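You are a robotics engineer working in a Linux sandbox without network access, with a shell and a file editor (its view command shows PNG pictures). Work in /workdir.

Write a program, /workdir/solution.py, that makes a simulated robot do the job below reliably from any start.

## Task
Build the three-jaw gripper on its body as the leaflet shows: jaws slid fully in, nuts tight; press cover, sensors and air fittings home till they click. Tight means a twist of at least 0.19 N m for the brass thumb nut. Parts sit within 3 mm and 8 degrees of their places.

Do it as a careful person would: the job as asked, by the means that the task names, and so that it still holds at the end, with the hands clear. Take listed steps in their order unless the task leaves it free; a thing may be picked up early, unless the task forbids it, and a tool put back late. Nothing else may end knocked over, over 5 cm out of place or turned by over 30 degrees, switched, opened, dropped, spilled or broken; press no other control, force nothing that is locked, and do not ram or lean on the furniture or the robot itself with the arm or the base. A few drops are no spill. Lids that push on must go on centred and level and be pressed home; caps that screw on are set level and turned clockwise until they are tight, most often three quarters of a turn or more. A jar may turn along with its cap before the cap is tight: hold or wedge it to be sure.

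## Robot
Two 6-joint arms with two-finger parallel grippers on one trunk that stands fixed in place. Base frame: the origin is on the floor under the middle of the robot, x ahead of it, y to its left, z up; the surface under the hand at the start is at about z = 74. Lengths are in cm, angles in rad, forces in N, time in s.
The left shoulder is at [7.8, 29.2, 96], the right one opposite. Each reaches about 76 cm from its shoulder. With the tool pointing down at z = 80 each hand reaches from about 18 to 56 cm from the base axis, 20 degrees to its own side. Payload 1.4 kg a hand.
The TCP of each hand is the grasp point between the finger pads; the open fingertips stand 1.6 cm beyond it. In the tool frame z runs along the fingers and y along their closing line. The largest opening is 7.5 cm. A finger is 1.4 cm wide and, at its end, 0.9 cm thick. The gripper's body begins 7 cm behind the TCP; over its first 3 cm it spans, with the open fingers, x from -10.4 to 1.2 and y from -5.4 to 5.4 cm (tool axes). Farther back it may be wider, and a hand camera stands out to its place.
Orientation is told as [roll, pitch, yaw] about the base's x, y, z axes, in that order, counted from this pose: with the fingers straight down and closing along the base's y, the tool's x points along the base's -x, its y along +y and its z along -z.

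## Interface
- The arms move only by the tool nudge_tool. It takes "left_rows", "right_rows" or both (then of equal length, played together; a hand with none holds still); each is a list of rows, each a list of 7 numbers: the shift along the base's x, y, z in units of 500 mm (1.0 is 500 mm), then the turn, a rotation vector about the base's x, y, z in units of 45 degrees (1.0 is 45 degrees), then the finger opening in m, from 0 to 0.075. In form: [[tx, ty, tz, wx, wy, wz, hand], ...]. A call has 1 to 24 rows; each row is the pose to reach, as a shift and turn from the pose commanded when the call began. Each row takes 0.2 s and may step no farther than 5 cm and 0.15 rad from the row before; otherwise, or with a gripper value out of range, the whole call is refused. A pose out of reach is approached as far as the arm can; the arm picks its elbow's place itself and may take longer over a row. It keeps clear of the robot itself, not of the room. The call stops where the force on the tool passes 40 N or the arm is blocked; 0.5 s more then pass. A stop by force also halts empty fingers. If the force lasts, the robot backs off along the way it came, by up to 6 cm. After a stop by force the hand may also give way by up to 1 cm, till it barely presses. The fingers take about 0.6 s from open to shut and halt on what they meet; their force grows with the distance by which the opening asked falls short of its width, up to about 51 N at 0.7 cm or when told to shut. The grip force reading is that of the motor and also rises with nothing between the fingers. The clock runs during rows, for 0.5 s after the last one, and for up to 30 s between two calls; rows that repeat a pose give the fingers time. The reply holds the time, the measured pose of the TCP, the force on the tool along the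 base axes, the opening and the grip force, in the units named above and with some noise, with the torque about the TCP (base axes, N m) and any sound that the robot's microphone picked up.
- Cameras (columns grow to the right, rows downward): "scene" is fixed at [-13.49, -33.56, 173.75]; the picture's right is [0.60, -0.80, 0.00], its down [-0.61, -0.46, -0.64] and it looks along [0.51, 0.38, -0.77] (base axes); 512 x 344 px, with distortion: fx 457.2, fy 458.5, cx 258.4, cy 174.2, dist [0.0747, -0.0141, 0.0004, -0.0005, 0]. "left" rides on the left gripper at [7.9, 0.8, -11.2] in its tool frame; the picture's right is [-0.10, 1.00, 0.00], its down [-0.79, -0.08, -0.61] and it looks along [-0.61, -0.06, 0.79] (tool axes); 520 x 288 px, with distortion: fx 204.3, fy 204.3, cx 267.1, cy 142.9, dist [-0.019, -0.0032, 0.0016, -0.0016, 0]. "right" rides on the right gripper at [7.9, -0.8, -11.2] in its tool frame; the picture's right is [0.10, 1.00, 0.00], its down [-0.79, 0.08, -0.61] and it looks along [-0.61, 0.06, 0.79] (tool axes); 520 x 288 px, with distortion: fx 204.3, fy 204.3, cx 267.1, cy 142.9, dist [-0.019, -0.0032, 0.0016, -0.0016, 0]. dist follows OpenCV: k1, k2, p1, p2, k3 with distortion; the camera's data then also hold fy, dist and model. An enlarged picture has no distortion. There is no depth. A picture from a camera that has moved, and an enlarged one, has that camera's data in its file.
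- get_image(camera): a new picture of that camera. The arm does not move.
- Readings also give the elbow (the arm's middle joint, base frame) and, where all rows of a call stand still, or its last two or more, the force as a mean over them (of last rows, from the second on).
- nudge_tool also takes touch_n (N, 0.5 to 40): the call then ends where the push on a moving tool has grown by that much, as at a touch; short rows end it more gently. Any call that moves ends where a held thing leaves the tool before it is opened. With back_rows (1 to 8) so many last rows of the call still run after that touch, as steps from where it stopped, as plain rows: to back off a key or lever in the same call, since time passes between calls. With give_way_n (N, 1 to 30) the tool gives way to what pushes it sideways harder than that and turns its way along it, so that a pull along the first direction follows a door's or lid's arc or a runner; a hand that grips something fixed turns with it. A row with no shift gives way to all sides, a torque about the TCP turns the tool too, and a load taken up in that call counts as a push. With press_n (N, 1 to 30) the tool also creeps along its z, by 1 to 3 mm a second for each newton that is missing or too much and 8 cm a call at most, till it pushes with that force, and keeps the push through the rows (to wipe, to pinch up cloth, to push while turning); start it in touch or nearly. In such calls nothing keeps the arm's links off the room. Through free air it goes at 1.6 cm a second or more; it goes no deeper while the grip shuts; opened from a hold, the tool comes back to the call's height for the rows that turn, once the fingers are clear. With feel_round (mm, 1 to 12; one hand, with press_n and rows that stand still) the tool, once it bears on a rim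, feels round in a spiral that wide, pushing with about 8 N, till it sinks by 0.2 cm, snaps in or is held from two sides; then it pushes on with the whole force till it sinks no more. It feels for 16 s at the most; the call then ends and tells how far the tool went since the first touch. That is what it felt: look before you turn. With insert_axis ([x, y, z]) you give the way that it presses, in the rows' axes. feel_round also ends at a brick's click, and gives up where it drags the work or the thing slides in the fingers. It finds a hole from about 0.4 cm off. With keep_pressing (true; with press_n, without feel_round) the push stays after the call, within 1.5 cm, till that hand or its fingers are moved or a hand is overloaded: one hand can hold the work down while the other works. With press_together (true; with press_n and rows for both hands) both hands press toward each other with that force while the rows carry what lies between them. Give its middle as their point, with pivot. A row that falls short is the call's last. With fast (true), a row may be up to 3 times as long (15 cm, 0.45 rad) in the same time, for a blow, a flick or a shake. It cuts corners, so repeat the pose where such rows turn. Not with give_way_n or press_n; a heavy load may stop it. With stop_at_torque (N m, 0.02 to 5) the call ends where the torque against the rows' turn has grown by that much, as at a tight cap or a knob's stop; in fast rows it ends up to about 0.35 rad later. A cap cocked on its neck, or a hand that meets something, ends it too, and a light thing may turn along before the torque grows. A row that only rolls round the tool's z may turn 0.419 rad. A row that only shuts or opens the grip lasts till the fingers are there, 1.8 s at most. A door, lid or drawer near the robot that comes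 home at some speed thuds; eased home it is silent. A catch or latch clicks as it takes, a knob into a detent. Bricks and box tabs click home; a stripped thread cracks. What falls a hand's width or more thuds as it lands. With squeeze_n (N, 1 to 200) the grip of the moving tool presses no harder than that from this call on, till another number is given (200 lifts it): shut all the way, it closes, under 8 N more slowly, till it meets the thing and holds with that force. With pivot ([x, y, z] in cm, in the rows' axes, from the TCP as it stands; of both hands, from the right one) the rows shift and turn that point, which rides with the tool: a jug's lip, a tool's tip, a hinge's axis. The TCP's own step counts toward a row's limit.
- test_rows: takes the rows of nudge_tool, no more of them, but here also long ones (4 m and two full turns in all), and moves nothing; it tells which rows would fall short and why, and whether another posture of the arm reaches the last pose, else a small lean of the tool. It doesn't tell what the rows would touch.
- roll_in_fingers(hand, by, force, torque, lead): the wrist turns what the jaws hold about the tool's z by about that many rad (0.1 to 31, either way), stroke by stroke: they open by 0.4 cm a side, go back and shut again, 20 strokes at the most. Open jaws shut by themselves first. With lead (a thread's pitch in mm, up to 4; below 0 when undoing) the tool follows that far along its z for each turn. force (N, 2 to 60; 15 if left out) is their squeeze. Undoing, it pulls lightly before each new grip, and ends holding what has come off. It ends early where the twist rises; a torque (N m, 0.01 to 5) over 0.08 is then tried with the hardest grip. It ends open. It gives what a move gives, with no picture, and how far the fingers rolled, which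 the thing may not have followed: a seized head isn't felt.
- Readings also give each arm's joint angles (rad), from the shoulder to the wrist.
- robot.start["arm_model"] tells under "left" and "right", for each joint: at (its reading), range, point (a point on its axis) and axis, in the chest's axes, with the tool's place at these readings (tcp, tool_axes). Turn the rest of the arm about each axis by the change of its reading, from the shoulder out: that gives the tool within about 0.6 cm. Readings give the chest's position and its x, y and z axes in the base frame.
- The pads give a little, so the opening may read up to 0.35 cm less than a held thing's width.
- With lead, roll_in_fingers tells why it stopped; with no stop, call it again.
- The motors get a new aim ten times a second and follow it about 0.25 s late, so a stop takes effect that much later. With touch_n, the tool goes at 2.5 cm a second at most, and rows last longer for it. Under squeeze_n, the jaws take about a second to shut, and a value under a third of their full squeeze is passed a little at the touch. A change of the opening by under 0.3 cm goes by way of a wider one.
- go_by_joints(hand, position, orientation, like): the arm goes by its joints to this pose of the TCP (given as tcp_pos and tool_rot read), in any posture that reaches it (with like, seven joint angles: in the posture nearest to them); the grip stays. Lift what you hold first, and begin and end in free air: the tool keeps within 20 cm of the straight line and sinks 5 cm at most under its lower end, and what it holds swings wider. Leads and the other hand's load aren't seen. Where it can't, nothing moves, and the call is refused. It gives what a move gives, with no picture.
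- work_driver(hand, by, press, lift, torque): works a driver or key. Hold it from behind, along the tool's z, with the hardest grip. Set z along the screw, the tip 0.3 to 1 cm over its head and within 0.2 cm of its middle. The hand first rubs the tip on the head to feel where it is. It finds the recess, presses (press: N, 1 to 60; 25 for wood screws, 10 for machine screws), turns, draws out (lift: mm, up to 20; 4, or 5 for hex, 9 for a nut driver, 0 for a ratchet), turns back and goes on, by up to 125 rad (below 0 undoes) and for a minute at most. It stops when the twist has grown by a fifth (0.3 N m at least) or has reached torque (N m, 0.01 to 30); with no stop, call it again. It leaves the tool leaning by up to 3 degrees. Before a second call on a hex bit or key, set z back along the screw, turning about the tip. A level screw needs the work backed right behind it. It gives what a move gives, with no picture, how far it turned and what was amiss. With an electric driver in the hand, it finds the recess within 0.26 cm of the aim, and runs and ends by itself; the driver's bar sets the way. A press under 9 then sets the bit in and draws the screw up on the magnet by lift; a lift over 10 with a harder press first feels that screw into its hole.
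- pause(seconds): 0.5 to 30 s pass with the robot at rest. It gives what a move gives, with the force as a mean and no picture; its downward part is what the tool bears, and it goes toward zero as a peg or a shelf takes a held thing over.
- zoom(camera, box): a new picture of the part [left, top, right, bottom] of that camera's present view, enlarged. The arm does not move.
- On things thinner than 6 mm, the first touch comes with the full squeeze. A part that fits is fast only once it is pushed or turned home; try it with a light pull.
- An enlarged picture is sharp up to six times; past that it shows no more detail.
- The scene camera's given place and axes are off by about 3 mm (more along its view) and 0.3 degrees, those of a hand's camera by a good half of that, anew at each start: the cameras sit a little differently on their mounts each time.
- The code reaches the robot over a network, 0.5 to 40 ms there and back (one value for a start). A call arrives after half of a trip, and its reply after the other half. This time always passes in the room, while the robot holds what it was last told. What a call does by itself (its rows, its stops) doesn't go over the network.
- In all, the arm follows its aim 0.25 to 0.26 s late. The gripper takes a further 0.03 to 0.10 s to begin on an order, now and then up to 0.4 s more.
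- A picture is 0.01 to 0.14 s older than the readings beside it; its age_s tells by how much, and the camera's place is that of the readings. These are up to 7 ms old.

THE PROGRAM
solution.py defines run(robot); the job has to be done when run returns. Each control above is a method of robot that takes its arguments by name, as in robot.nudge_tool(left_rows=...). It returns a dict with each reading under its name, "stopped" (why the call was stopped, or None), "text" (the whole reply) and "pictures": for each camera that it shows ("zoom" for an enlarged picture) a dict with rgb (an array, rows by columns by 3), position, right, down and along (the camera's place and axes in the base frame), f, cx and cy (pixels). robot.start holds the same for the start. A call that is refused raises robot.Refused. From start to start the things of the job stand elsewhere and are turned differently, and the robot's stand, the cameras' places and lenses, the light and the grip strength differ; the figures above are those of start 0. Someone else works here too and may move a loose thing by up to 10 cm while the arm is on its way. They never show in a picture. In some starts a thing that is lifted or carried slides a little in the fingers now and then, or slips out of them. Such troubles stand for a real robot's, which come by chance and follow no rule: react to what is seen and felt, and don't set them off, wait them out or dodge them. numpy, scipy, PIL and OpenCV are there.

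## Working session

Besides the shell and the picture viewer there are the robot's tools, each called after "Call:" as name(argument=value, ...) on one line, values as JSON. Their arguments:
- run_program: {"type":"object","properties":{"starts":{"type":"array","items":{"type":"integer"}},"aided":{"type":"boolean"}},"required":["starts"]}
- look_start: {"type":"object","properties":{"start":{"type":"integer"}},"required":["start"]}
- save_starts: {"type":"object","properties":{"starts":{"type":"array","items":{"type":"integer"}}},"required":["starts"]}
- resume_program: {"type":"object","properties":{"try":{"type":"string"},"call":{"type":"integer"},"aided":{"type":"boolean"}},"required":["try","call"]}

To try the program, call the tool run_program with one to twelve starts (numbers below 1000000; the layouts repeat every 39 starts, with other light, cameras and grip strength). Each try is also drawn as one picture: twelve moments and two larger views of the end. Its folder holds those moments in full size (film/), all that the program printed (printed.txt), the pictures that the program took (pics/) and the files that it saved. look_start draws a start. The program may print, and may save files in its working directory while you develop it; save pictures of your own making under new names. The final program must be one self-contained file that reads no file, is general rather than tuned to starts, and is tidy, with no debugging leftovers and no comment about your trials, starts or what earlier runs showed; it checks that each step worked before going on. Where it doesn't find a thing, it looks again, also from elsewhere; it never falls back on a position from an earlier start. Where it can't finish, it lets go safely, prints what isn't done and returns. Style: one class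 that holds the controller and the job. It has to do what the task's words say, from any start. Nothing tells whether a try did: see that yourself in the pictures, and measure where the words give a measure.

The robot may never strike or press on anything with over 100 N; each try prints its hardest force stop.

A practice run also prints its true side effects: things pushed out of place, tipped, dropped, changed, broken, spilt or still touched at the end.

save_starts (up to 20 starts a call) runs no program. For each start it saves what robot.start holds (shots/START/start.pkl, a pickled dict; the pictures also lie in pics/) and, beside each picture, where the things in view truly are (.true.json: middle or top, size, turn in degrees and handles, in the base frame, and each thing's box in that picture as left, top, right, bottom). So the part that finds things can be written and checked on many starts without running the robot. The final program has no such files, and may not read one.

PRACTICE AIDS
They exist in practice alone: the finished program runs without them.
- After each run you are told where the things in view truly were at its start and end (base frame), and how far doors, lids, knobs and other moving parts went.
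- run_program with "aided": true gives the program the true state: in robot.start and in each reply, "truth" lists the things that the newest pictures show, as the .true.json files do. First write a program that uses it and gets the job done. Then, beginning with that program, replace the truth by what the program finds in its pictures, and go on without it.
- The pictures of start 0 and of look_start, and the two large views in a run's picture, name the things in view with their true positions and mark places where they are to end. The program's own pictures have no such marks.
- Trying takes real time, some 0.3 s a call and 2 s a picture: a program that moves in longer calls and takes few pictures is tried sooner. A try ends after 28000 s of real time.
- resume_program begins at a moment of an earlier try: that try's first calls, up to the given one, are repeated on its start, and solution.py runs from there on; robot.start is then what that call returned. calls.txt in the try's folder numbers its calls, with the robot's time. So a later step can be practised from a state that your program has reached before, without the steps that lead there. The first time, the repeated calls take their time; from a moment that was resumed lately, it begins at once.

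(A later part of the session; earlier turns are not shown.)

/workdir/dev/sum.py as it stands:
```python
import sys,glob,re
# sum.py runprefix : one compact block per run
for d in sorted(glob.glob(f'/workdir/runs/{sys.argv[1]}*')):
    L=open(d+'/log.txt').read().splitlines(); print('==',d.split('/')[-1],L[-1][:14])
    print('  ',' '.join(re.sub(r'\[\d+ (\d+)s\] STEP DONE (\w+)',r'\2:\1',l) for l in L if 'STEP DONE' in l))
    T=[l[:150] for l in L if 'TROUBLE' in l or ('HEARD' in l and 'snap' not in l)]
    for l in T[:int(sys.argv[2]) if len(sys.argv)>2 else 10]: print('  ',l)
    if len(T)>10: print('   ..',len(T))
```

Call:
run_program(starts=[12,0,2,1])

```text
start 12: the program ran to its end; ended at 2184 s after 1318 calls; force stops 0; side effects: none; picture: runs/030_start12/film.png
truly, at the start (base frame, cm): red buffer ring middle [35.5, 21.6, 74.6], turned 115.0 degrees; steel piston middle [38.9, 12.9, 75.7], turned 12.0 degrees; dark steel jaw middle [26.2, 7.2, 76.9], turned -152.0 degrees; blue stepped block middle [48.8, 32.1, 75.1], turned 33.0 degrees; green grip sleeve middle [42.3, -34.7, 75.1], turned 52.0 degrees; dark steel jaw middle [35.0, 47.5, 76.9], turned -175.0 degrees; blue stepped block middle [53.6, 12.6, 75.1], turned -51.0 degrees; green grip sleeve middle [63.9, -35.9, 75.1], turned 7.0 degrees; dark steel jaw middle [55.4, -0.7, 76.9], turned 147.0 degrees; blue stepped block middle [33.1, 34.1, 75.1], turned -12.0 degrees; green grip sleeve middle [54.5, -11.6, 75.1], turned -166.0 degrees; black round cover middle [23.5, -5.1, 74.7], turned 3.0 degrees; brass thumb nut middle [29.7, -36.6, 74.7], turned 12.0 degrees; brass thumb nut middle [38.0, -14.5, 74.7], turned 146.0 degrees; brass thumb nut middle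 [23.5, -24.8, 74.7], turned -152.0 degrees; orange sensor middle [42.4, -15.0, 76.7], turned -63.0 degrees
truly, at the end (base frame, cm): dark steel jaw middle [42.3, -2.9, 81.1], turned -121.0 degrees; blue stepped block middle [41.8, 3.9, 80.8], turned 118.0 degrees; green grip sleeve middle [42.0, -3.5, 82.2], turned 52.0 degrees; dark steel jaw middle [47.2, 0.0, 81.1], turned -1.0 degrees; blue stepped block middle [48.4, -0.1, 80.8], turned -1.0 degrees; dark steel jaw middle [42.3, 2.9, 81.1], turned 119.0 degrees; blue stepped block middle [41.7, -3.9, 80.8], turned -122.0 degrees; green grip sleeve middle [47.9, -0.1, 82.2], turned -174.0 degrees; black round cover middle [43.9, 0.0, 80.4], turned 77.0 degrees; brass thumb nut middle [42.0, 3.4, 84.0], turned -64.0 degrees; brass thumb nut middle [42.0, -3.4, 84.0], turned 158.0 degrees; brass thumb nut middle [47.9, 0.0, 84.0], turned -121.0 degrees; orange sensor middle [36.0, -3.9, 78.6], turned 72.0 degrees; orange sensor middle [36.0, 3.9, 78.6], turned -148.0 degrees; blue air fitting middle [36.0, 1.3, 77.9], turned 53.0 degrees; blue air fitting middle [36.0, -1.3, 77.9], turned -17.0 degrees
Trying again: the jaw has slipped out of the fingers.
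Trying again: the robot's stand is in the way to the cover.
Trying again: the block is not recognised from close by.
The gripper is built.
real 3440 cpu 463

start 0: the program ran to its end; ended at 2360 s after 1396 calls; force stops 0; side effects: none; picture: runs/030_start0/film.png
truly, at the start (base frame, cm): red buffer ring middle [58.5, 28.4, 74.6], turned -101.0 degrees; steel piston middle [35.3, 23.2, 75.7], turned 26.0 degrees; dark steel jaw middle [33.5, 4.8, 76.9], turned 9.0 degrees; blue stepped block middle [41.1, 31.8, 75.1], turned -107.0 degrees; green grip sleeve middle [32.7, -6.3, 75.1], turned -115.0 degrees; dark steel jaw middle [33.7, 32.7, 76.9], turned -55.0 degrees; blue stepped block middle [49.9, 41.9, 75.1], turned -15.0 degrees; green grip sleeve middle [35.8, -27.7, 75.1], turned 23.0 degrees; dark steel jaw middle [29.9, 44.5, 76.9], turned -159.0 degrees; blue stepped block middle [59.4, 46.5, 75.1], turned -83.0 degrees; green grip sleeve middle [41.3, -15.2, 75.1], turned -4.0 degrees; black round cover middle [52.6, 17.4, 74.7], turned 134.0 degrees; brass thumb nut middle [42.0, -10.6, 74.7], turned -97.0 degrees; brass thumb nut middle [61.5, -11.6, 74.7], turned -50.0 degrees; brass thumb nut middle [59.9, 3.9, 74.7], turned 31.0 degrees; orange sensor middle [28.1, -4.7, 76.7], turned -118.0 degrees
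truly, at the end (base frame, cm): blue stepped block middle [46.8, 8.8, 80.8], turned 120.0 degrees; green grip sleeve middle [47.0, 8.4, 82.2], turned -165.0 degrees; dark steel jaw middle [52.2, 5.0, 81.1], turned -1.0 degrees; blue stepped block middle [53.4, 4.9, 80.8], turned -1.0 degrees; green grip sleeve middle [52.9, 5.0, 82.2], turned 116.0 degrees; blue stepped block middle [46.7, 1.1, 80.8], turned -120.0 degrees; green grip sleeve middle [47.0, 1.6, 82.2], turned -36.0 degrees; black round cover middle [49.0, 5.0, 80.4], turned 88.0 degrees; brass thumb nut middle [47.0, 8.4, 84.0], turned -91.0 degrees; brass thumb nut middle [47.0, 1.6, 84.0], turned -28.0 degrees; brass thumb nut middle [52.9, 5.0, 84.0], turned 0.0 degrees; orange sensor middle [41.0, 8.9, 78.6], turned -94.0 degrees; orange sensor middle [41.0, 1.1, 78.6], turned 119.0 degrees; blue air fitting middle [41.0, 3.7, 77.9], turned 5.0 degrees; blue air fitting middle [41.0, 6.3, 77.9], turned -173.0 degrees
Trying again: the nut is not seen on its stud.
The gripper is built.
real 3587 cpu 479

start 2: the program ran to its end; ended at 2024 s after 1299 calls; force stops 0; side effects: none; picture: runs/030_start2/film.png
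truly, at the start (base frame, cm): red buffer ring middle [34.1, 47.8, 74.6], turned 9.0 degrees; steel piston middle [62.5, 9.9, 75.7], turned -40.0 degrees; dark steel jaw middle [64.1, 44.7, 76.9], turned -179.0 degrees; blue stepped block middle [45.1, 57.4, 75.1], turned -135.0 degrees; green grip sleeve middle [38.0, -9.9, 75.1], turned 60.0 degrees; dark steel jaw middle [47.4, 41.9, 76.9], turned -153.0 degrees; blue stepped block middle [39.7, 37.4, 75.1], turned -118.0 degrees; green grip sleeve middle [38.1, -15.3, 75.1], turned -133.0 degrees; dark steel jaw middle [65.2, 37.3, 76.9], turned 178.0 degrees; blue stepped block middle [32.6, 31.6, 75.1], turned 90.0 degrees; green grip sleeve middle [29.1, 9.4, 75.1], turned -58.0 degrees; black round cover middle [35.2, 23.5, 74.7], turned 83.0 degrees; brass thumb nut middle [30.9, 15.0, 74.7], turned -55.0 degrees; brass thumb nut middle [63.1, -7.0, 74.7], turned 3.0 degrees; brass thumb nut middle [33.0, -31.0, 74.7], turned 136.0 degrees; orange sensor middle [60.5, 1.1, 76.7], turned -155.0 degrees
truly, at the end (base frame, cm): dark steel jaw middle [52.2, 10.0, 81.1], turned -1.0 degrees; blue stepped block middle [46.7, 6.2, 80.8], turned -121.0 degrees; green grip sleeve middle [52.9, 9.9, 82.2], turned 81.0 degrees; dark steel jaw middle [47.4, 12.8, 81.1], turned 119.0 degrees; blue stepped block middle [46.8, 13.8, 80.8], turned 120.0 degrees; green grip sleeve middle [47.0, 6.6, 82.2], turned 179.0 degrees; dark steel jaw middle [47.3, 7.1, 81.1], turned -121.0 degrees; blue stepped block middle [53.4, 10.0, 80.8], turned 0.0 degrees; green grip sleeve middle [47.0, 13.4, 82.2], turned -62.0 degrees; black round cover middle [49.0, 10.0, 80.4], turned -35.0 degrees; brass thumb nut middle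 [47.0, 13.4, 84.0], turned 5.0 degrees; brass thumb nut middle [47.0, 6.5, 84.0], turned 24.0 degrees; brass thumb nut middle [52.9, 10.0, 84.0], turned 100.0 degrees; orange sensor middle [41.0, 13.9, 78.6], turned -111.0 degrees; orange sensor middle [41.0, 6.1, 78.6], turned -145.0 degrees; blue air fitting middle [41.0, 8.7, 77.9], turned -14.0 degrees
Trying again: the block is not recognised from close by.
Trying again: no nut is found that can be gripped.
The gripper is built.
real 3188 cpu 479

start 1: the program ran to its end; ended at 2741 s after 1793 calls; force stops 4, the hardest at 40 N; side effects: none; picture: runs/030_start1/film.png
truly, at the start (base frame, cm): red buffer ring middle [58.3, 19.6, 74.6], turned -140.0 degrees; steel piston middle [50.5, 24.5, 75.7], turned 130.0 degrees; dark steel jaw middle [29.3, 8.3, 76.9], turned 146.0 degrees; blue stepped block middle [24.8, 24.6, 75.1], turned 124.0 degrees; green grip sleeve middle [42.3, -21.4, 75.1], turned 3.0 degrees; dark steel jaw middle [58.0, 43.8, 76.9], turned -170.0 degrees; blue stepped block middle [55.0, 33.0, 75.1], turned -63.0 degrees; green grip sleeve middle [42.3, -3.2, 75.1], turned -73.0 degrees; dark steel jaw middle [25.6, 55.6, 76.9], turned 112.0 degrees; blue stepped block middle [42.6, 29.5, 75.1], turned -13.0 degrees; green grip sleeve middle [42.7, -31.7, 75.1], turned 11.0 degrees; black round cover middle [27.0, 17.6, 74.7], turned -27.0 degrees; brass thumb nut middle [44.6, -11.4, 74.7], turned -13.0 degrees; brass thumb nut middle [27.7, -27.8, 74.7], turned 167.0 degrees; orange sensor middle [30.4, -12.1, 76.7], turned 120.0 degrees; orange sensor middle [58.8, 13.7, 76.7], turned 126.0 degrees
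truly, at the end (base frame, cm): steel piston middle [44.0, 10.0, 79.1], turned 93.0 degrees; dark steel jaw middle [42.4, 12.9, 81.1], turned 120.0 degrees; blue stepped block middle [41.8, 13.8, 80.8], turned 120.0 degrees; green grip sleeve middle [42.0, 6.6, 82.2], turned -31.0 degrees; dark steel jaw middle [47.3, 10.0, 81.1], turned -1.0 degrees; blue stepped block middle [48.5, 10.0, 80.8], turned -1.0 degrees; green grip sleeve middle [42.0, 13.4, 82.2], turned -60.0 degrees; dark steel jaw middle [42.4, 7.2, 81.1], turned -120.0 degrees; blue stepped block middle [41.8, 6.2, 80.8], turned -121.0 degrees; green grip sleeve middle [48.0, 10.0, 82.2], turned -62.0 degrees; black round cover middle [44.0, 10.0, 80.4], turned 74.0 degrees; brass thumb nut middle [42.1, 6.6, 84.0], turned 61.0 degrees; brass thumb nut middle [48.0, 10.0, 84.0], turned 89.0 degrees; brass thumb nut middle [42.0, 13.4, 84.0], turned 159.0 degrees; orange sensor middle [58.8, 13.7, 76.7], turned 126.0 degrees; blue air fitting middle [43.3, 3.1, 76.8], turned -44.0 degrees
Trying again: the ring is held so that it cannot be put in.
Trying again: the left arm was stopped: stopped in row 5 (left hand): the force on the tool passed its limit at 40 N (the readings are from after the stop); the commanded pose is now the measured one.
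Trying again: the cover does not go in.
Trying again: a jaw is not seen well.
Trying again: the body is not seen well.
Trying again: the nut does not go in.
Trying again: the body is not seen well.
Trying again: the fitting is not recognised from close by.
Trying again: the fitting is not recognised from close by.
Trying again: no fitting is found that can be gripped.
Trying again: the right hand does not get to its place.
Trying again: the left hand does not get to its place.
Trying again: the fitting does not click.
Trying again: the fitting is not recognised from close by.
Trying again: the fitting is no longer where it was.
Trying again: no fitting is found that can be gripped.
Trying again: no fitting is found that can be gripped.
Trying again: no fitting is found that can be gripped.
Trying again: the fitting is not recognised from close by.
Trying again: the fitting is not recognised from close by.
Trying again: the fitting is not recognised from close by.
Trying again: no fitting is found that can be gripped.
Trying again: no fitting is found that can be gripped.
Trying again: no fitting is found that can be gripped.
Trying again: the fitting is not recognised from close by.
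Trying again: the fitting is not recognised from close by.
Trying again: the fitting is not recognised from close by.
Trying again: no fitting is found that can be gripped.
Trying again: no fitting is found that can be gripped.
Not finished: the step with the fitting is not done, nor those after it.
real 4470 cpu 783
```

```bash
cd /workdir; python3 dev/sum.py 030
```

```text
== 030_start0 [1395 2355s] S
   ring:157 piston:199 jaw:415 cover:454 block:642 sleeve:791 nut:2156 fitting:2249 sensor:2339 nut:2355
   [750 1208s] TROUBLE the nut is not seen on its stud
== 030_start1 [1786 2724s] T
   ring:224 piston:262 jaw:440 cover:599 block:768 sleeve:966 nut:2089
   [136 170s] TROUBLE the ring is held so that it cannot be put in
   [264 361s] TROUBLE the left arm was stopped: stopped in row 5 (left hand): the force on the tool passed its limit at 40 N (the readings are from after
   [267 363s] TROUBLE in recovery the left arm was stopped: stopped in row 3 (left hand): the force on the tool passed its limit at 40 N (the readings ar
   [270 366s] TROUBLE in recovery the left arm was stopped: stopped in row 3 (left hand): the force on the tool passed its limit at 40 N (the readings ar
   [273 368s] TROUBLE in recovery the left arm was stopped: stopped in row 3 (left hand): the force on the tool passed its limit at 40 N (the readings ar
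   [385 548s] TROUBLE the cover does not go in
   [617 899s] TROUBLE a jaw is not seen well
   [706 1054s] TROUBLE the body is not seen well
   [918 1435s] TROUBLE the nut does not go in
   [1144 1823s] TROUBLE the body is not seen well
   .. 32
== 030_start12 [1317 2179s] S
   ring:147 piston:185 jaw:426 cover:490 block:729 sleeve:847 nut:1988 fitting:2074 sensor:2163 nut:2179
   [180 262s] TROUBLE the jaw has slipped out of the fingers
   [181 263s] TROUBLE in recovery the left arm was stopped: stopped in row 1 (left hand): the held thing left the tool; the commanded pose is now the mea
   [296 435s] TROUBLE the robot's stand is in the way to the cover
   [334 500s] TROUBLE the block is not recognised from close by
== 030_start2 [1298 2018s] S
   ring:161 piston:193 jaw:436 cover:479 block:615 sleeve:736 nut:1829 fitting:1926 sensor:2004 nut:2018
   [367 526s] TROUBLE the block is not recognised from close by
   [899 1394s] TROUBLE no nut is found that can be gripped
```

```bash
cd /workdir; ls; ls dev runs | head -80; wc -l src/*.py; nproc; free -g
```

```text
dev
pics
runs
shots
solution.py
src
start0
tmp
dev:
__pycache__
bench.py
bodies.py
bodyfit.py
bodyfit2.py
build.py
dbg.py
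drv.py
errfit.py
fingerfit.py
harness.py
jc.py
kin.py
layouts.py
lg.sh
lib.py
main.py
partfit.py
sag.py
sol.py
stiff.py
sum.py
t1.py
t2.py
t3.py
t4.py
t5.py
tdet.py
v.py
view.py
vis.py

runs:
003_start1
004_start2
005_start2
006_start2
007_start2
008_start2
009_start2
010_start2
011_start2
011_start41
011_start5
012_start2
012_start41
013_start12
013_start5
014_start0
014_start16
014_start35
014_start7
015_start0
015_start12
016_start12
017_start12
018_start12
019_start12
020_start12
021_start12
022_start12
022_start17
022_start3
023_start12
024_start12
025_start12
026_start12
027_start12
028_start12
029_start12
030_start0
030_start1
030_start12
030_start2
  217 src/a_geom.py
   73 src/b_parts.py
  239 src/c_vision.py
   88 src/d_detect.py
  332 src/e_robot.py
  313 src/f_map.py
  309 src/g_skills.py
  123 src/h_job.py
 1694 total
2
               total        used        free      shared  buff/cache   available
Mem:               3           0           3           0           0           3
Swap:              0           0           0
```

```bash
cd /workdir; cat src/a_geom.py src/b_parts.py
```

```text
"""Builds the three-jaw gripper of the leaflet. Lengths are in cm, angles in rad.

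Every part is known by a small mesh. It is found by its colour and located by fitting the mesh's edges to a
picture. The arms' joint offsets are calibrated on the gripper's body, and each part is measured again in the
hand, together with its place, before it is put in.
"""
from functools import lru_cache
from types import SimpleNamespace

import cv2
import numpy as np
from scipy.optimize import least_squares
from scipy.spatial.transform import Rotation

TABLE = 74.0
HANDS = ("left", "right")
UP = np.array([0.0, 0.0, 1.0])
DOWN = np.diag([-1.0, 1.0, -1.0, 1.0])
Rec = type("Rec", (SimpleNamespace,), {"__eq__": object.__eq__, "__ne__": object.__ne__, "__hash__": object.__hash__})


# ---------------------------------------------------------------------------------------------------- poses

def pose(shift=(0, 0, 0), turn=(0, 0, 0)):
    """The pose, or stack of poses, with this shift and this rotation vector."""
    shift, turn = np.broadcast_arrays(np.asarray(shift, float), np.asarray(turn, float))
    T = np.zeros(shift.shape[:-1] + (4, 4))
    T[..., :3, :3] = Rotation.from_rotvec(turn.reshape(-1, 3).copy()).as_matrix().reshape(T[..., :3, :3].shape)
    T[..., :3, 3], T[..., 3, 3] = shift, 1
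    return T


def about(axis, angle):
    return pose(turn=np.asarray(angle, float)[..., None] * np.eye(3)[axis])


def lift(height):
    return pose(np.asarray(height, float)[..., None] * UP)


def apply(T, points):
    if np.ndim(points) == 1:
        return T[..., :3, :3] @ np.asarray(points, float) + T[..., :3, 3]
    return points @ np.swapaxes(T[..., :3, :3], -1, -2) + T[..., None, :3, 3]


def twist(T):
    return np.concatenate([T[..., :3, 3], Rotation.from_matrix(T[..., :3, :3]).as_rotvec()], -1)


def unit(v):
    return v / (np.linalg.norm(v, axis=-1, keepdims=True) + 1e-12)


def swing(a, b):
    """The shortest rotation vector that takes direction a to direction b."""
    return unit(np.cross(a, b)) * np.arctan2(np.linalg.norm(np.cross(a, b)), np.dot(a, b))


inv, norm = np.linalg.inv, np.linalg.norm


# ------------------------------------------------------------------------------------------------- the arms

ARM_BASE = {"left": np.array([6, 30, 96.02]), "right": np.array([6, -30, 96.02])}
SHOULDER, UPPER_ARM, FOREARM, WRIST, TCP = 2.0, 26.4, 25.224, 7.4, np.array([4.4, 0, 16.63])
JOINT_MIN = np.array([-2.5, -1.536, 0.06, -4.437, -1.536, -2.059])
JOINT_MAX = np.array([2.5, 2.059, 2.81, -1.365, 1.536, 2.059])


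def forward(hand, q):
    """The tool's pose for azimuth, shoulder, elbow, wrist pitch, wrist lean and roll."""
    azimuth, shoulder, elbow, wrist, lean, roll = np.moveaxis(q, -1, 0)
    links = ((UPPER_ARM, shoulder), (FOREARM, shoulder + elbow), (WRIST, shoulder + elbow + wrist + np.pi))
    out = SHOULDER + sum(length * np.sin(angle) for length, angle in links)
    up = sum(length * np.cos(angle) for length, angle in links)
    return (pose(ARM_BASE[hand]) @ about(2, azimuth) @ pose(np.stack([out, 0 * out, up], -1))
            @ about(1, shoulder + elbow + wrist) @ about(0, lean) @ about(2, roll) @ DOWN @ pose(TCP))


def backward(hand, X):
    """The joint angles for a pose of the tool, and by how much they stay inside their ranges."""
    centre = apply(X, -TCP) - ARM_BASE[hand]
    azimuth = np.arctan2(centre[..., 1], centre[..., 0])
    R = about(2, -azimuth) @ X @ DOWN
    pitch, lean = np.arctan2(R[..., 0, 2], R[..., 2, 2]), -np.arcsin(np.clip(R[..., 1, 2], -1, 1))
    roll = np.arctan2(R[..., 1, 0], R[..., 1, 1])
    out = np.hypot(centre[..., 0], centre[..., 1]) + WRIST * np.sin(pitch) - SHOULDER
    up = centre[..., 2] + WRIST * np.cos(pitch)
    bend = (out ** 2 + up ** 2 - UPPER_ARM ** 2 - FOREARM ** 2) / (2 * UPPER_ARM * FOREARM)
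    elbow = np.arccos(np.clip(bend, -1, 1))
    shoulder = np.arctan2(out, up) - np.arctan2(FOREARM * np.sin(elbow), UPPER_ARM + FOREARM * np.cos(elbow))
    q = np.stack([azimuth, shoulder, elbow, pitch - shoulder - elbow, lean, roll], -1)
    room = np.minimum(q - JOINT_MIN, JOINT_MAX - q) * (1, 1, 0.5, 1, 1, 1)
    return q, room.min(-1) - np.maximum(bend - 1, 0)


def jacobian(hand, q, point):
    """How a point that rides with the tool shifts, and how the tool turns, with each joint."""
    X, moved = forward(hand, q), forward(hand, q + 1e-5 * np.eye(6))
    return np.hstack([apply(moved, point) - apply(X, point), twist(moved @ inv(X))[:, 3:]]).T / 1e-5


# --------------------------------------------------------------------------------------------------- shapes
# A solid's hull is a list of upright boxes with rounded corners: middle, half sizes, corner radius.

def loft(rings, colour="grey", hull=(), tube=False):
    rings = np.asarray(rings, float)
    count, around = rings.shape[:2]
    i, j = np.meshgrid(np.arange(count if tube else count - 1), np.arange(around), indexing="ij")
    a, b, c, d = [(m % count * around + n % around).ravel()
                  for m, n in ((i, j), (i, j + 1), (i + 1, j + 1), (i + 1, j))]
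    faces = [np.c_[a, b, c], np.c_[a, c, d]]
    if not tube:
        k = np.arange(1, around - 1)
        faces += [np.c_[0 * k, k + 1, k], np.c_[0 * k, k, k + 1] + (count - 1) * around]
    points, faces = rings.reshape(-1, 3), np.vstack(faces)
    if np.linalg.det(points[faces]).sum() < 0:
        faces = faces[:, ::-1]
    return Rec(points=points, faces=faces, colour=colour, hull=list(hull))


def lathe(profile, colour="grey", at=(0, 0), sides=24, tube=False):
    angle = np.arange(sides) * 2 * np.pi / sides
    rings = [np.c_[at[0] + r * np.cos(angle), at[1] + r * np.sin(angle), 0 * angle + z] for r, z in profile]
    low, high = min(z for _, z in profile), max(z for _, z in profile)
    hull = [(*at, (z0 + z1) / 2, r0, r0, (z1 - z0) / 2 + 0.05, r0)
            for (r0, z0), (r1, z1) in zip(profile, profile[1:]) if r0 == r1 and z1 - z0 > 0.05 * (high - low) + 0.02]
    return loft(rings, colour, hull, tube)


def box(x0, x1, y0, y1, z0, z1, colour="grey", nose=None):
    outline = [(x0, y0), (x1, y0), (x1, y1), (x0, y1)]
    if nose:
        outline = [(x0, y0 + nose[1]), (x0 + nose[0], y0), *outline[1:3], (x0 + nose[0], y1), (x0, y1 - nose[1])]
    hull = [((x0 + x1) / 2, (y0 + y1) / 2, (z0 + z1) / 2, (x1 - x0) / 2, (y1 - y0) / 2, (z1 - z0) / 2, 0)]
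    return loft([[(x, y, z) for x, y in outline] for z in (z0, z1)], colour, hull)


def sector(inner, outer, gap, z0, z1, start):
    def arc(r, z):
        angle = start + np.linspace(np.arcsin(gap / r), 2 * np.pi / 3 - np.arcsin(gap / r), 12)
        return np.c_[r * np.cos(angle), r * np.sin(angle), 0 * angle + z]
    hull = [(0, 0, (z0 + z1) / 2, outer, outer, (z1 - z0) / 2, outer)] if start == 0 else []
    return loft(np.stack([arc(inner, z0), arc(outer, z0), arc(outer, z1), arc(inner, z1)], 1), hull=hull)


def placed(solids, T):
    return [Rec(points=apply(T, s.points), faces=s.faces, colour=s.colour, hull=[]) for s in solids]


def mesh(solids):
    """Solids joined into one shape, with the edges that can show in a picture."""
    first = np.cumsum([0] + [len(s.points) for s in solids])
    points = np.vstack([s.points for s in solids])
    faces = np.vstack([s.faces + k for s, k in zip(solids, first)])
    normals = unit(np.cross(points[faces[:, 1]] - points[faces[:, 0]], points[faces[:, 2]] - points[faces[:, 0]]))
    edges = np.sort(np.vstack([faces[:, [0, 1]], faces[:, [1, 2]], faces[:, [2, 0]]]), 1)
    order = np.lexsort(edges.T)
    edges, sides = edges[order][::2], (order % len(faces)).reshape(-1, 2)
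    bend = (normals[sides[:, 0]] * normals[sides[:, 1]]).sum(1)
    bent = bend < 0.99999
    return Rec(solids=solids, points=points, faces=faces, normals=normals, edges=edges[bent], sides=sides[bent],
               crease=bend[bent] < 0.9, colours=np.concatenate([[s.colour] * len(s.faces) for s in solids]),
               centres=np.vstack([[s.points.mean(0)] * len(s.faces) for s in solids]),
               hull=np.array([h for s in solids for h in s.hull]).reshape(-1, 7),
               middle=(points.min(0) + points.max(0)) / 2, radius=norm(np.ptp(points, axis=0)) / 2)


def distance(points, things, near=3.0):
    """For each stack of points, how far it stays from the nearest of the things, up to `near`."""
    least = np.full(len(points), float(near))
    flat = points.reshape(-1, 3).astype(np.float32)
    owner = np.repeat(np.arange(len(points)), points.shape[1])
    for shape, T in things:
        local = apply(inv(T).astype(np.float32), flat)
        close = (np.abs(local - shape.middle) < np.ptp(shape.points, axis=0) / 2 + near).all(1)
        if close.any():
            d = np.abs(local[close, None] - shape.hull[:, :3]) - shape.hull[:, 3:6]
            side = d[..., :2] + shape.hull[:, 6:]
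            side = norm(np.maximum(side, 0), axis=2) + np.minimum(side.max(2), 0) - shape.hull[:, 6]
            gap = np.hypot(np.maximum(side, 0), np.maximum(d[..., 2], 0)) + np.minimum(np.maximum(side, d[..., 2]), 0)
            np.minimum.at(least, owner[close], gap.min(1))
    return least


# ------------------------------------------------------------------------------------------------- the hand
# A finger in sections along the tool's z: z, its two edges along x, its thickness.

FINGER = np.array([(1.53, -0.46, 0.60, 0.27), (0.51, -1.44, 0.59, 0.47), (-1.2, -2.58, 0.62, 0.75),
                   (-4.0, -4.47, 0.64, 1.9), (-6.8, -6.0, 1.4, 2.3)])
PAD, TIP = np.array([0.0, 0.0, 1.1]), np.array([0.0, 0.0, 1.6])


@lru_cache(64)
def fingers(width, palm=True):
    y = width / 2
    solids = [loft([[(a, s * y, z), (b, s * y, z), (b, s * (y + t), z), (a, s * (y + 0.1), z)]
                    for z, a, b, t in FINGER]) for s in (-1, 1)]
    return mesh(solids + [box(-10.4, 1.4, -6.2, 6.2, -10, -6.6)] * palm)


@lru_cache(64)
def hand_points(width):
    """Points on the fingers, the gripper's body and the camera."""
    def grid(*ranges):
        return np.stack(np.meshgrid(*[np.linspace(*r) for r in ranges]), -1).reshape(-1, 3)
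    points = []
    for z in (1.53, 1.0, 0.5, -0.1, -0.8, -1.6, -2.5, -3.5, -4.6, -5.7):
        a, b, t = [np.interp(-z, -FINGER[:, 0], FINGER[:, k]) for k in (1, 2, 3)]
        for x in np.linspace(a, b + max(0, -0.1 * z), int((b - a) / 0.8) + 2):
            points += [(x, s * (width / 2 + d), z) for s in (-1, 1) for d in (0, t * np.interp(x, (a, b), (0.5, 1)))]
    body = grid((-10.4, 1.4, 8), (-5.6, 5.6, 8), (-7, -7, 1)), grid((-10.4, 1.4, 3), (-5.6, 5.6, 3), (-10, -18, 2))
    camera = apply(pose((7.9, 0, -11.2), (0, -0.66, 0)), grid((-2.4, 2.4, 4), (-3, 3, 4), (-2.6, 0.4, 2)))
    return np.vstack([points, *body, camera])


# ------------------------------------------------------------------------------------------------ the parts
# The body's frame: the origin on the table under the bore, x away from the ports.

PLATE, BORE_FLOOR, LEDGE, BODY_TOP, PORT_TOP = 0.8, 2.2, 4.274, 5.64, 3.24
PORT_X, FITTING_PORTS, SENSOR_PORTS = -7.99, (-1.3, 1.3), (-3.9, 3.9)
SLOTS = np.arange(3) * 2 * np.pi / 3
STUD_RADIUS, STUD_TOP = 3.84, 5.9

BODY = mesh([box(-9.76, 6.55, -7.12, 7.12, 0, PLATE), box(-9.357, -5.847, -5.263, 5.263, PLATE, PORT_TOP),
             lathe([(5.78, PLATE), (5.78, LEDGE), (2.09, LEDGE), (2.09, BORE_FLOOR)], sides=48)]
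            + [sector(2.14, 4.99, gap, z0, z1, start) for start in SLOTS
               for gap, z0, z1 in ((1.133, LEDGE, 4.917), (0.747, 4.917, BODY_TOP))]
            + [lathe([(1.1, PORT_TOP), (1.1, PORT_TOP + 0.01), (0.506, PORT_TOP + 0.01), (0.506, PORT_TOP)],
                     "print", (PORT_X, y), tube=True) for y in FITTING_PORTS + SENSOR_PORTS])
RACK = mesh([box(4.6, 8.4, -34, -12.5, 0, 2.2)])
LEAFLET = mesh([loft([[(0, y, 0), (13.5, y, 27.3), (19.4, y, 0)] for y in (-21, 21)], "print",
                     [(9.7 + z / 4, 0, z / 2 + 0.7, 9.7 - z / 4, 21, z / 2 + 0.7, 0) for z in range(0, 28, 2)])])
STAND = mesh([box(-10, 16.6, -44, 44, 72, 85.7), box(-10, 15, -8, 8, 85, 130)]
             + [lathe([(5, 85), (5, 102)], at=base[:2]) for base in ARM_BASE.values()])


def kind(name, count, colour, solids, axial=True):
    return Rec(name=name, count=count, colour=colour, shape=mesh(solids), axial=axial)


RING = kind("ring", 1, "red", [
    lathe([(0.89, 0), (1.84, 0), (1.95, 0.11), (1.95, 1.09), (1.84, 1.2), (0.89, 1.2)], "red", sides=32, tube=True)])
PISTON = kind("piston", 1, "grey", [
    lathe([(1.8, 0), (2.0, 0.3), (2.0, 0.7), (1.32, 0.7), (1.32, 2.1), (0.59, 2.1), (0.59, 3.4)], sides=32)])
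JAW = kind("jaw", 3, "grey", [
    box(-2.52, 1.24, -1.05, 1.05, 0, 0.6, nose=(0.27, 0.12)), box(-2.52, 1.24, -0.68, 0.68, 0.6, 1.26, nose=(0.2, 0.12)),
    box(-1.33, 1.23, -0.68, 0.68, 1.26, 1.75), lathe([(0.29, 1.75), (0.29, 5.8), (0.2, STUD_TOP)], sides=16)], False)
COVER = kind("cover", 1, "grey", [
    lathe([(2.3, 0), (2.3, 1.04), (2.22, 1.12), (1.89, 1.12), (1.89, 1.32), (1.81, 1.4)], sides=40)])
BLOCK = kind("block", 3, "blue", [
    box(-1.21, 2.19, -1.1, 1.1, 0.18, 1.36, "blue"), box(1.34, 2.19, -1.1, 1.1, 1.36, 2.31, "blue"),
    box(-1.21, 2.19, -1.1, -0.75, 0, 0.18, "blue"), box(-1.21, 2.19, 0.75, 1.1, 0, 0.18, "blue"),
    lathe([(0.34, 1.36), (0.34, 1.365), (0.33, 1.365), (0.33, 1.36)], "blue", sides=16, tube=True)], False)
SLEEVE = kind("sleeve", 3, "green", [
    lathe([(0.33, 0), (0.93, 0), (1, 0.07), (1, 2.13), (0.93, 2.2), (0.41, 2.2), (0.33, 2.12)], "green", tube=True)])
NUT = kind("nut", 3, "brass", [
    lathe([(0.31, 0), (0.6, 0), (0.6, 0.41), (1.18, 0.41), (1.18, 1.4), (0.31, 1.4)], "brass", tube=True)])
FITTING = kind("fitting", 2, "blue", [
    lathe([(0.42, 0), (0.5, 0.08), (0.5, 1.3), (0.8, 1.3), (0.8, 2.12)]),
    lathe([(0.75, 2.12), (0.75, 3.9), (0.65, 4.0), (0.28, 4.0), (0.28, 3.5)], "blue")])
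SENSOR = kind("sensor", 2, "orange", [
    lathe([(0.32, 0), (0.4, 0.08), (0.4, 1.28), (0.65, 1.28), (0.65, 2.1)]),
    lathe([(0.69, 2.1), (0.69, 4.53), (0.61, 4.61)], "orange"), lathe([(0.4, 4.61), (0.4, 5.32), (0.32, 5.4)])])
KINDS = (RING, PISTON, JAW, COVER, BLOCK, SLEEVE, NUT, FITTING, SENSOR)


def resting(kind, *downs):
    """The part's poses on a level surface, with each of these directions of its own pointing down."""
    turns = [about(0, np.pi) if down[2] == 1 else pose(turn=swing(unit(np.array(down, float)), -UP)) for down in downs]
    return [lift(-apply(T, kind.shape.points)[:, 2].min()) @ T for T in turns]


for part, downs in ((RING, ()), (PISTON, ()), (JAW, ()), (COVER, ()), (BLOCK, ()), (SLEEVE, [(1, 0, 0)]), (NUT, ()),
                    (FITTING, [(1, 0, 0.025)]), (SENSOR, [(1, 0, 0)])):
    part.rests = resting(part, (0, 0, -1), *downs)

# Where a part may be pinched: the pads' point on it, its width there, and the turns about its axis (None: any).
RING.holds = [((0, 0, 1.15), 3.9, None)]
PISTON.holds = [((0, 0, 2.95), 1.18, None)]
JAW.holds = [((0, 0, 2.75), 0.6, None)]
COVER.holds = [((0, 0, 0.95), 4.6, None)]
BLOCK.holds = [((0.2, 0, 1.05), 2.2, (0, np.pi)), ((0.49, 0, 1.05), 3.4, (np.pi / 2, -np.pi / 2))]
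SLEEVE.holds = [((0, 0, 1.6), 2.0, None)]
NUT.holds = [((0, 0, 1.05), 2.4, None)]
FITTING.holds = [((0, 0, 3.2), 1.5, None)]
SENSOR.holds = [((0, 0, 3.9), 1.38, None)]
```

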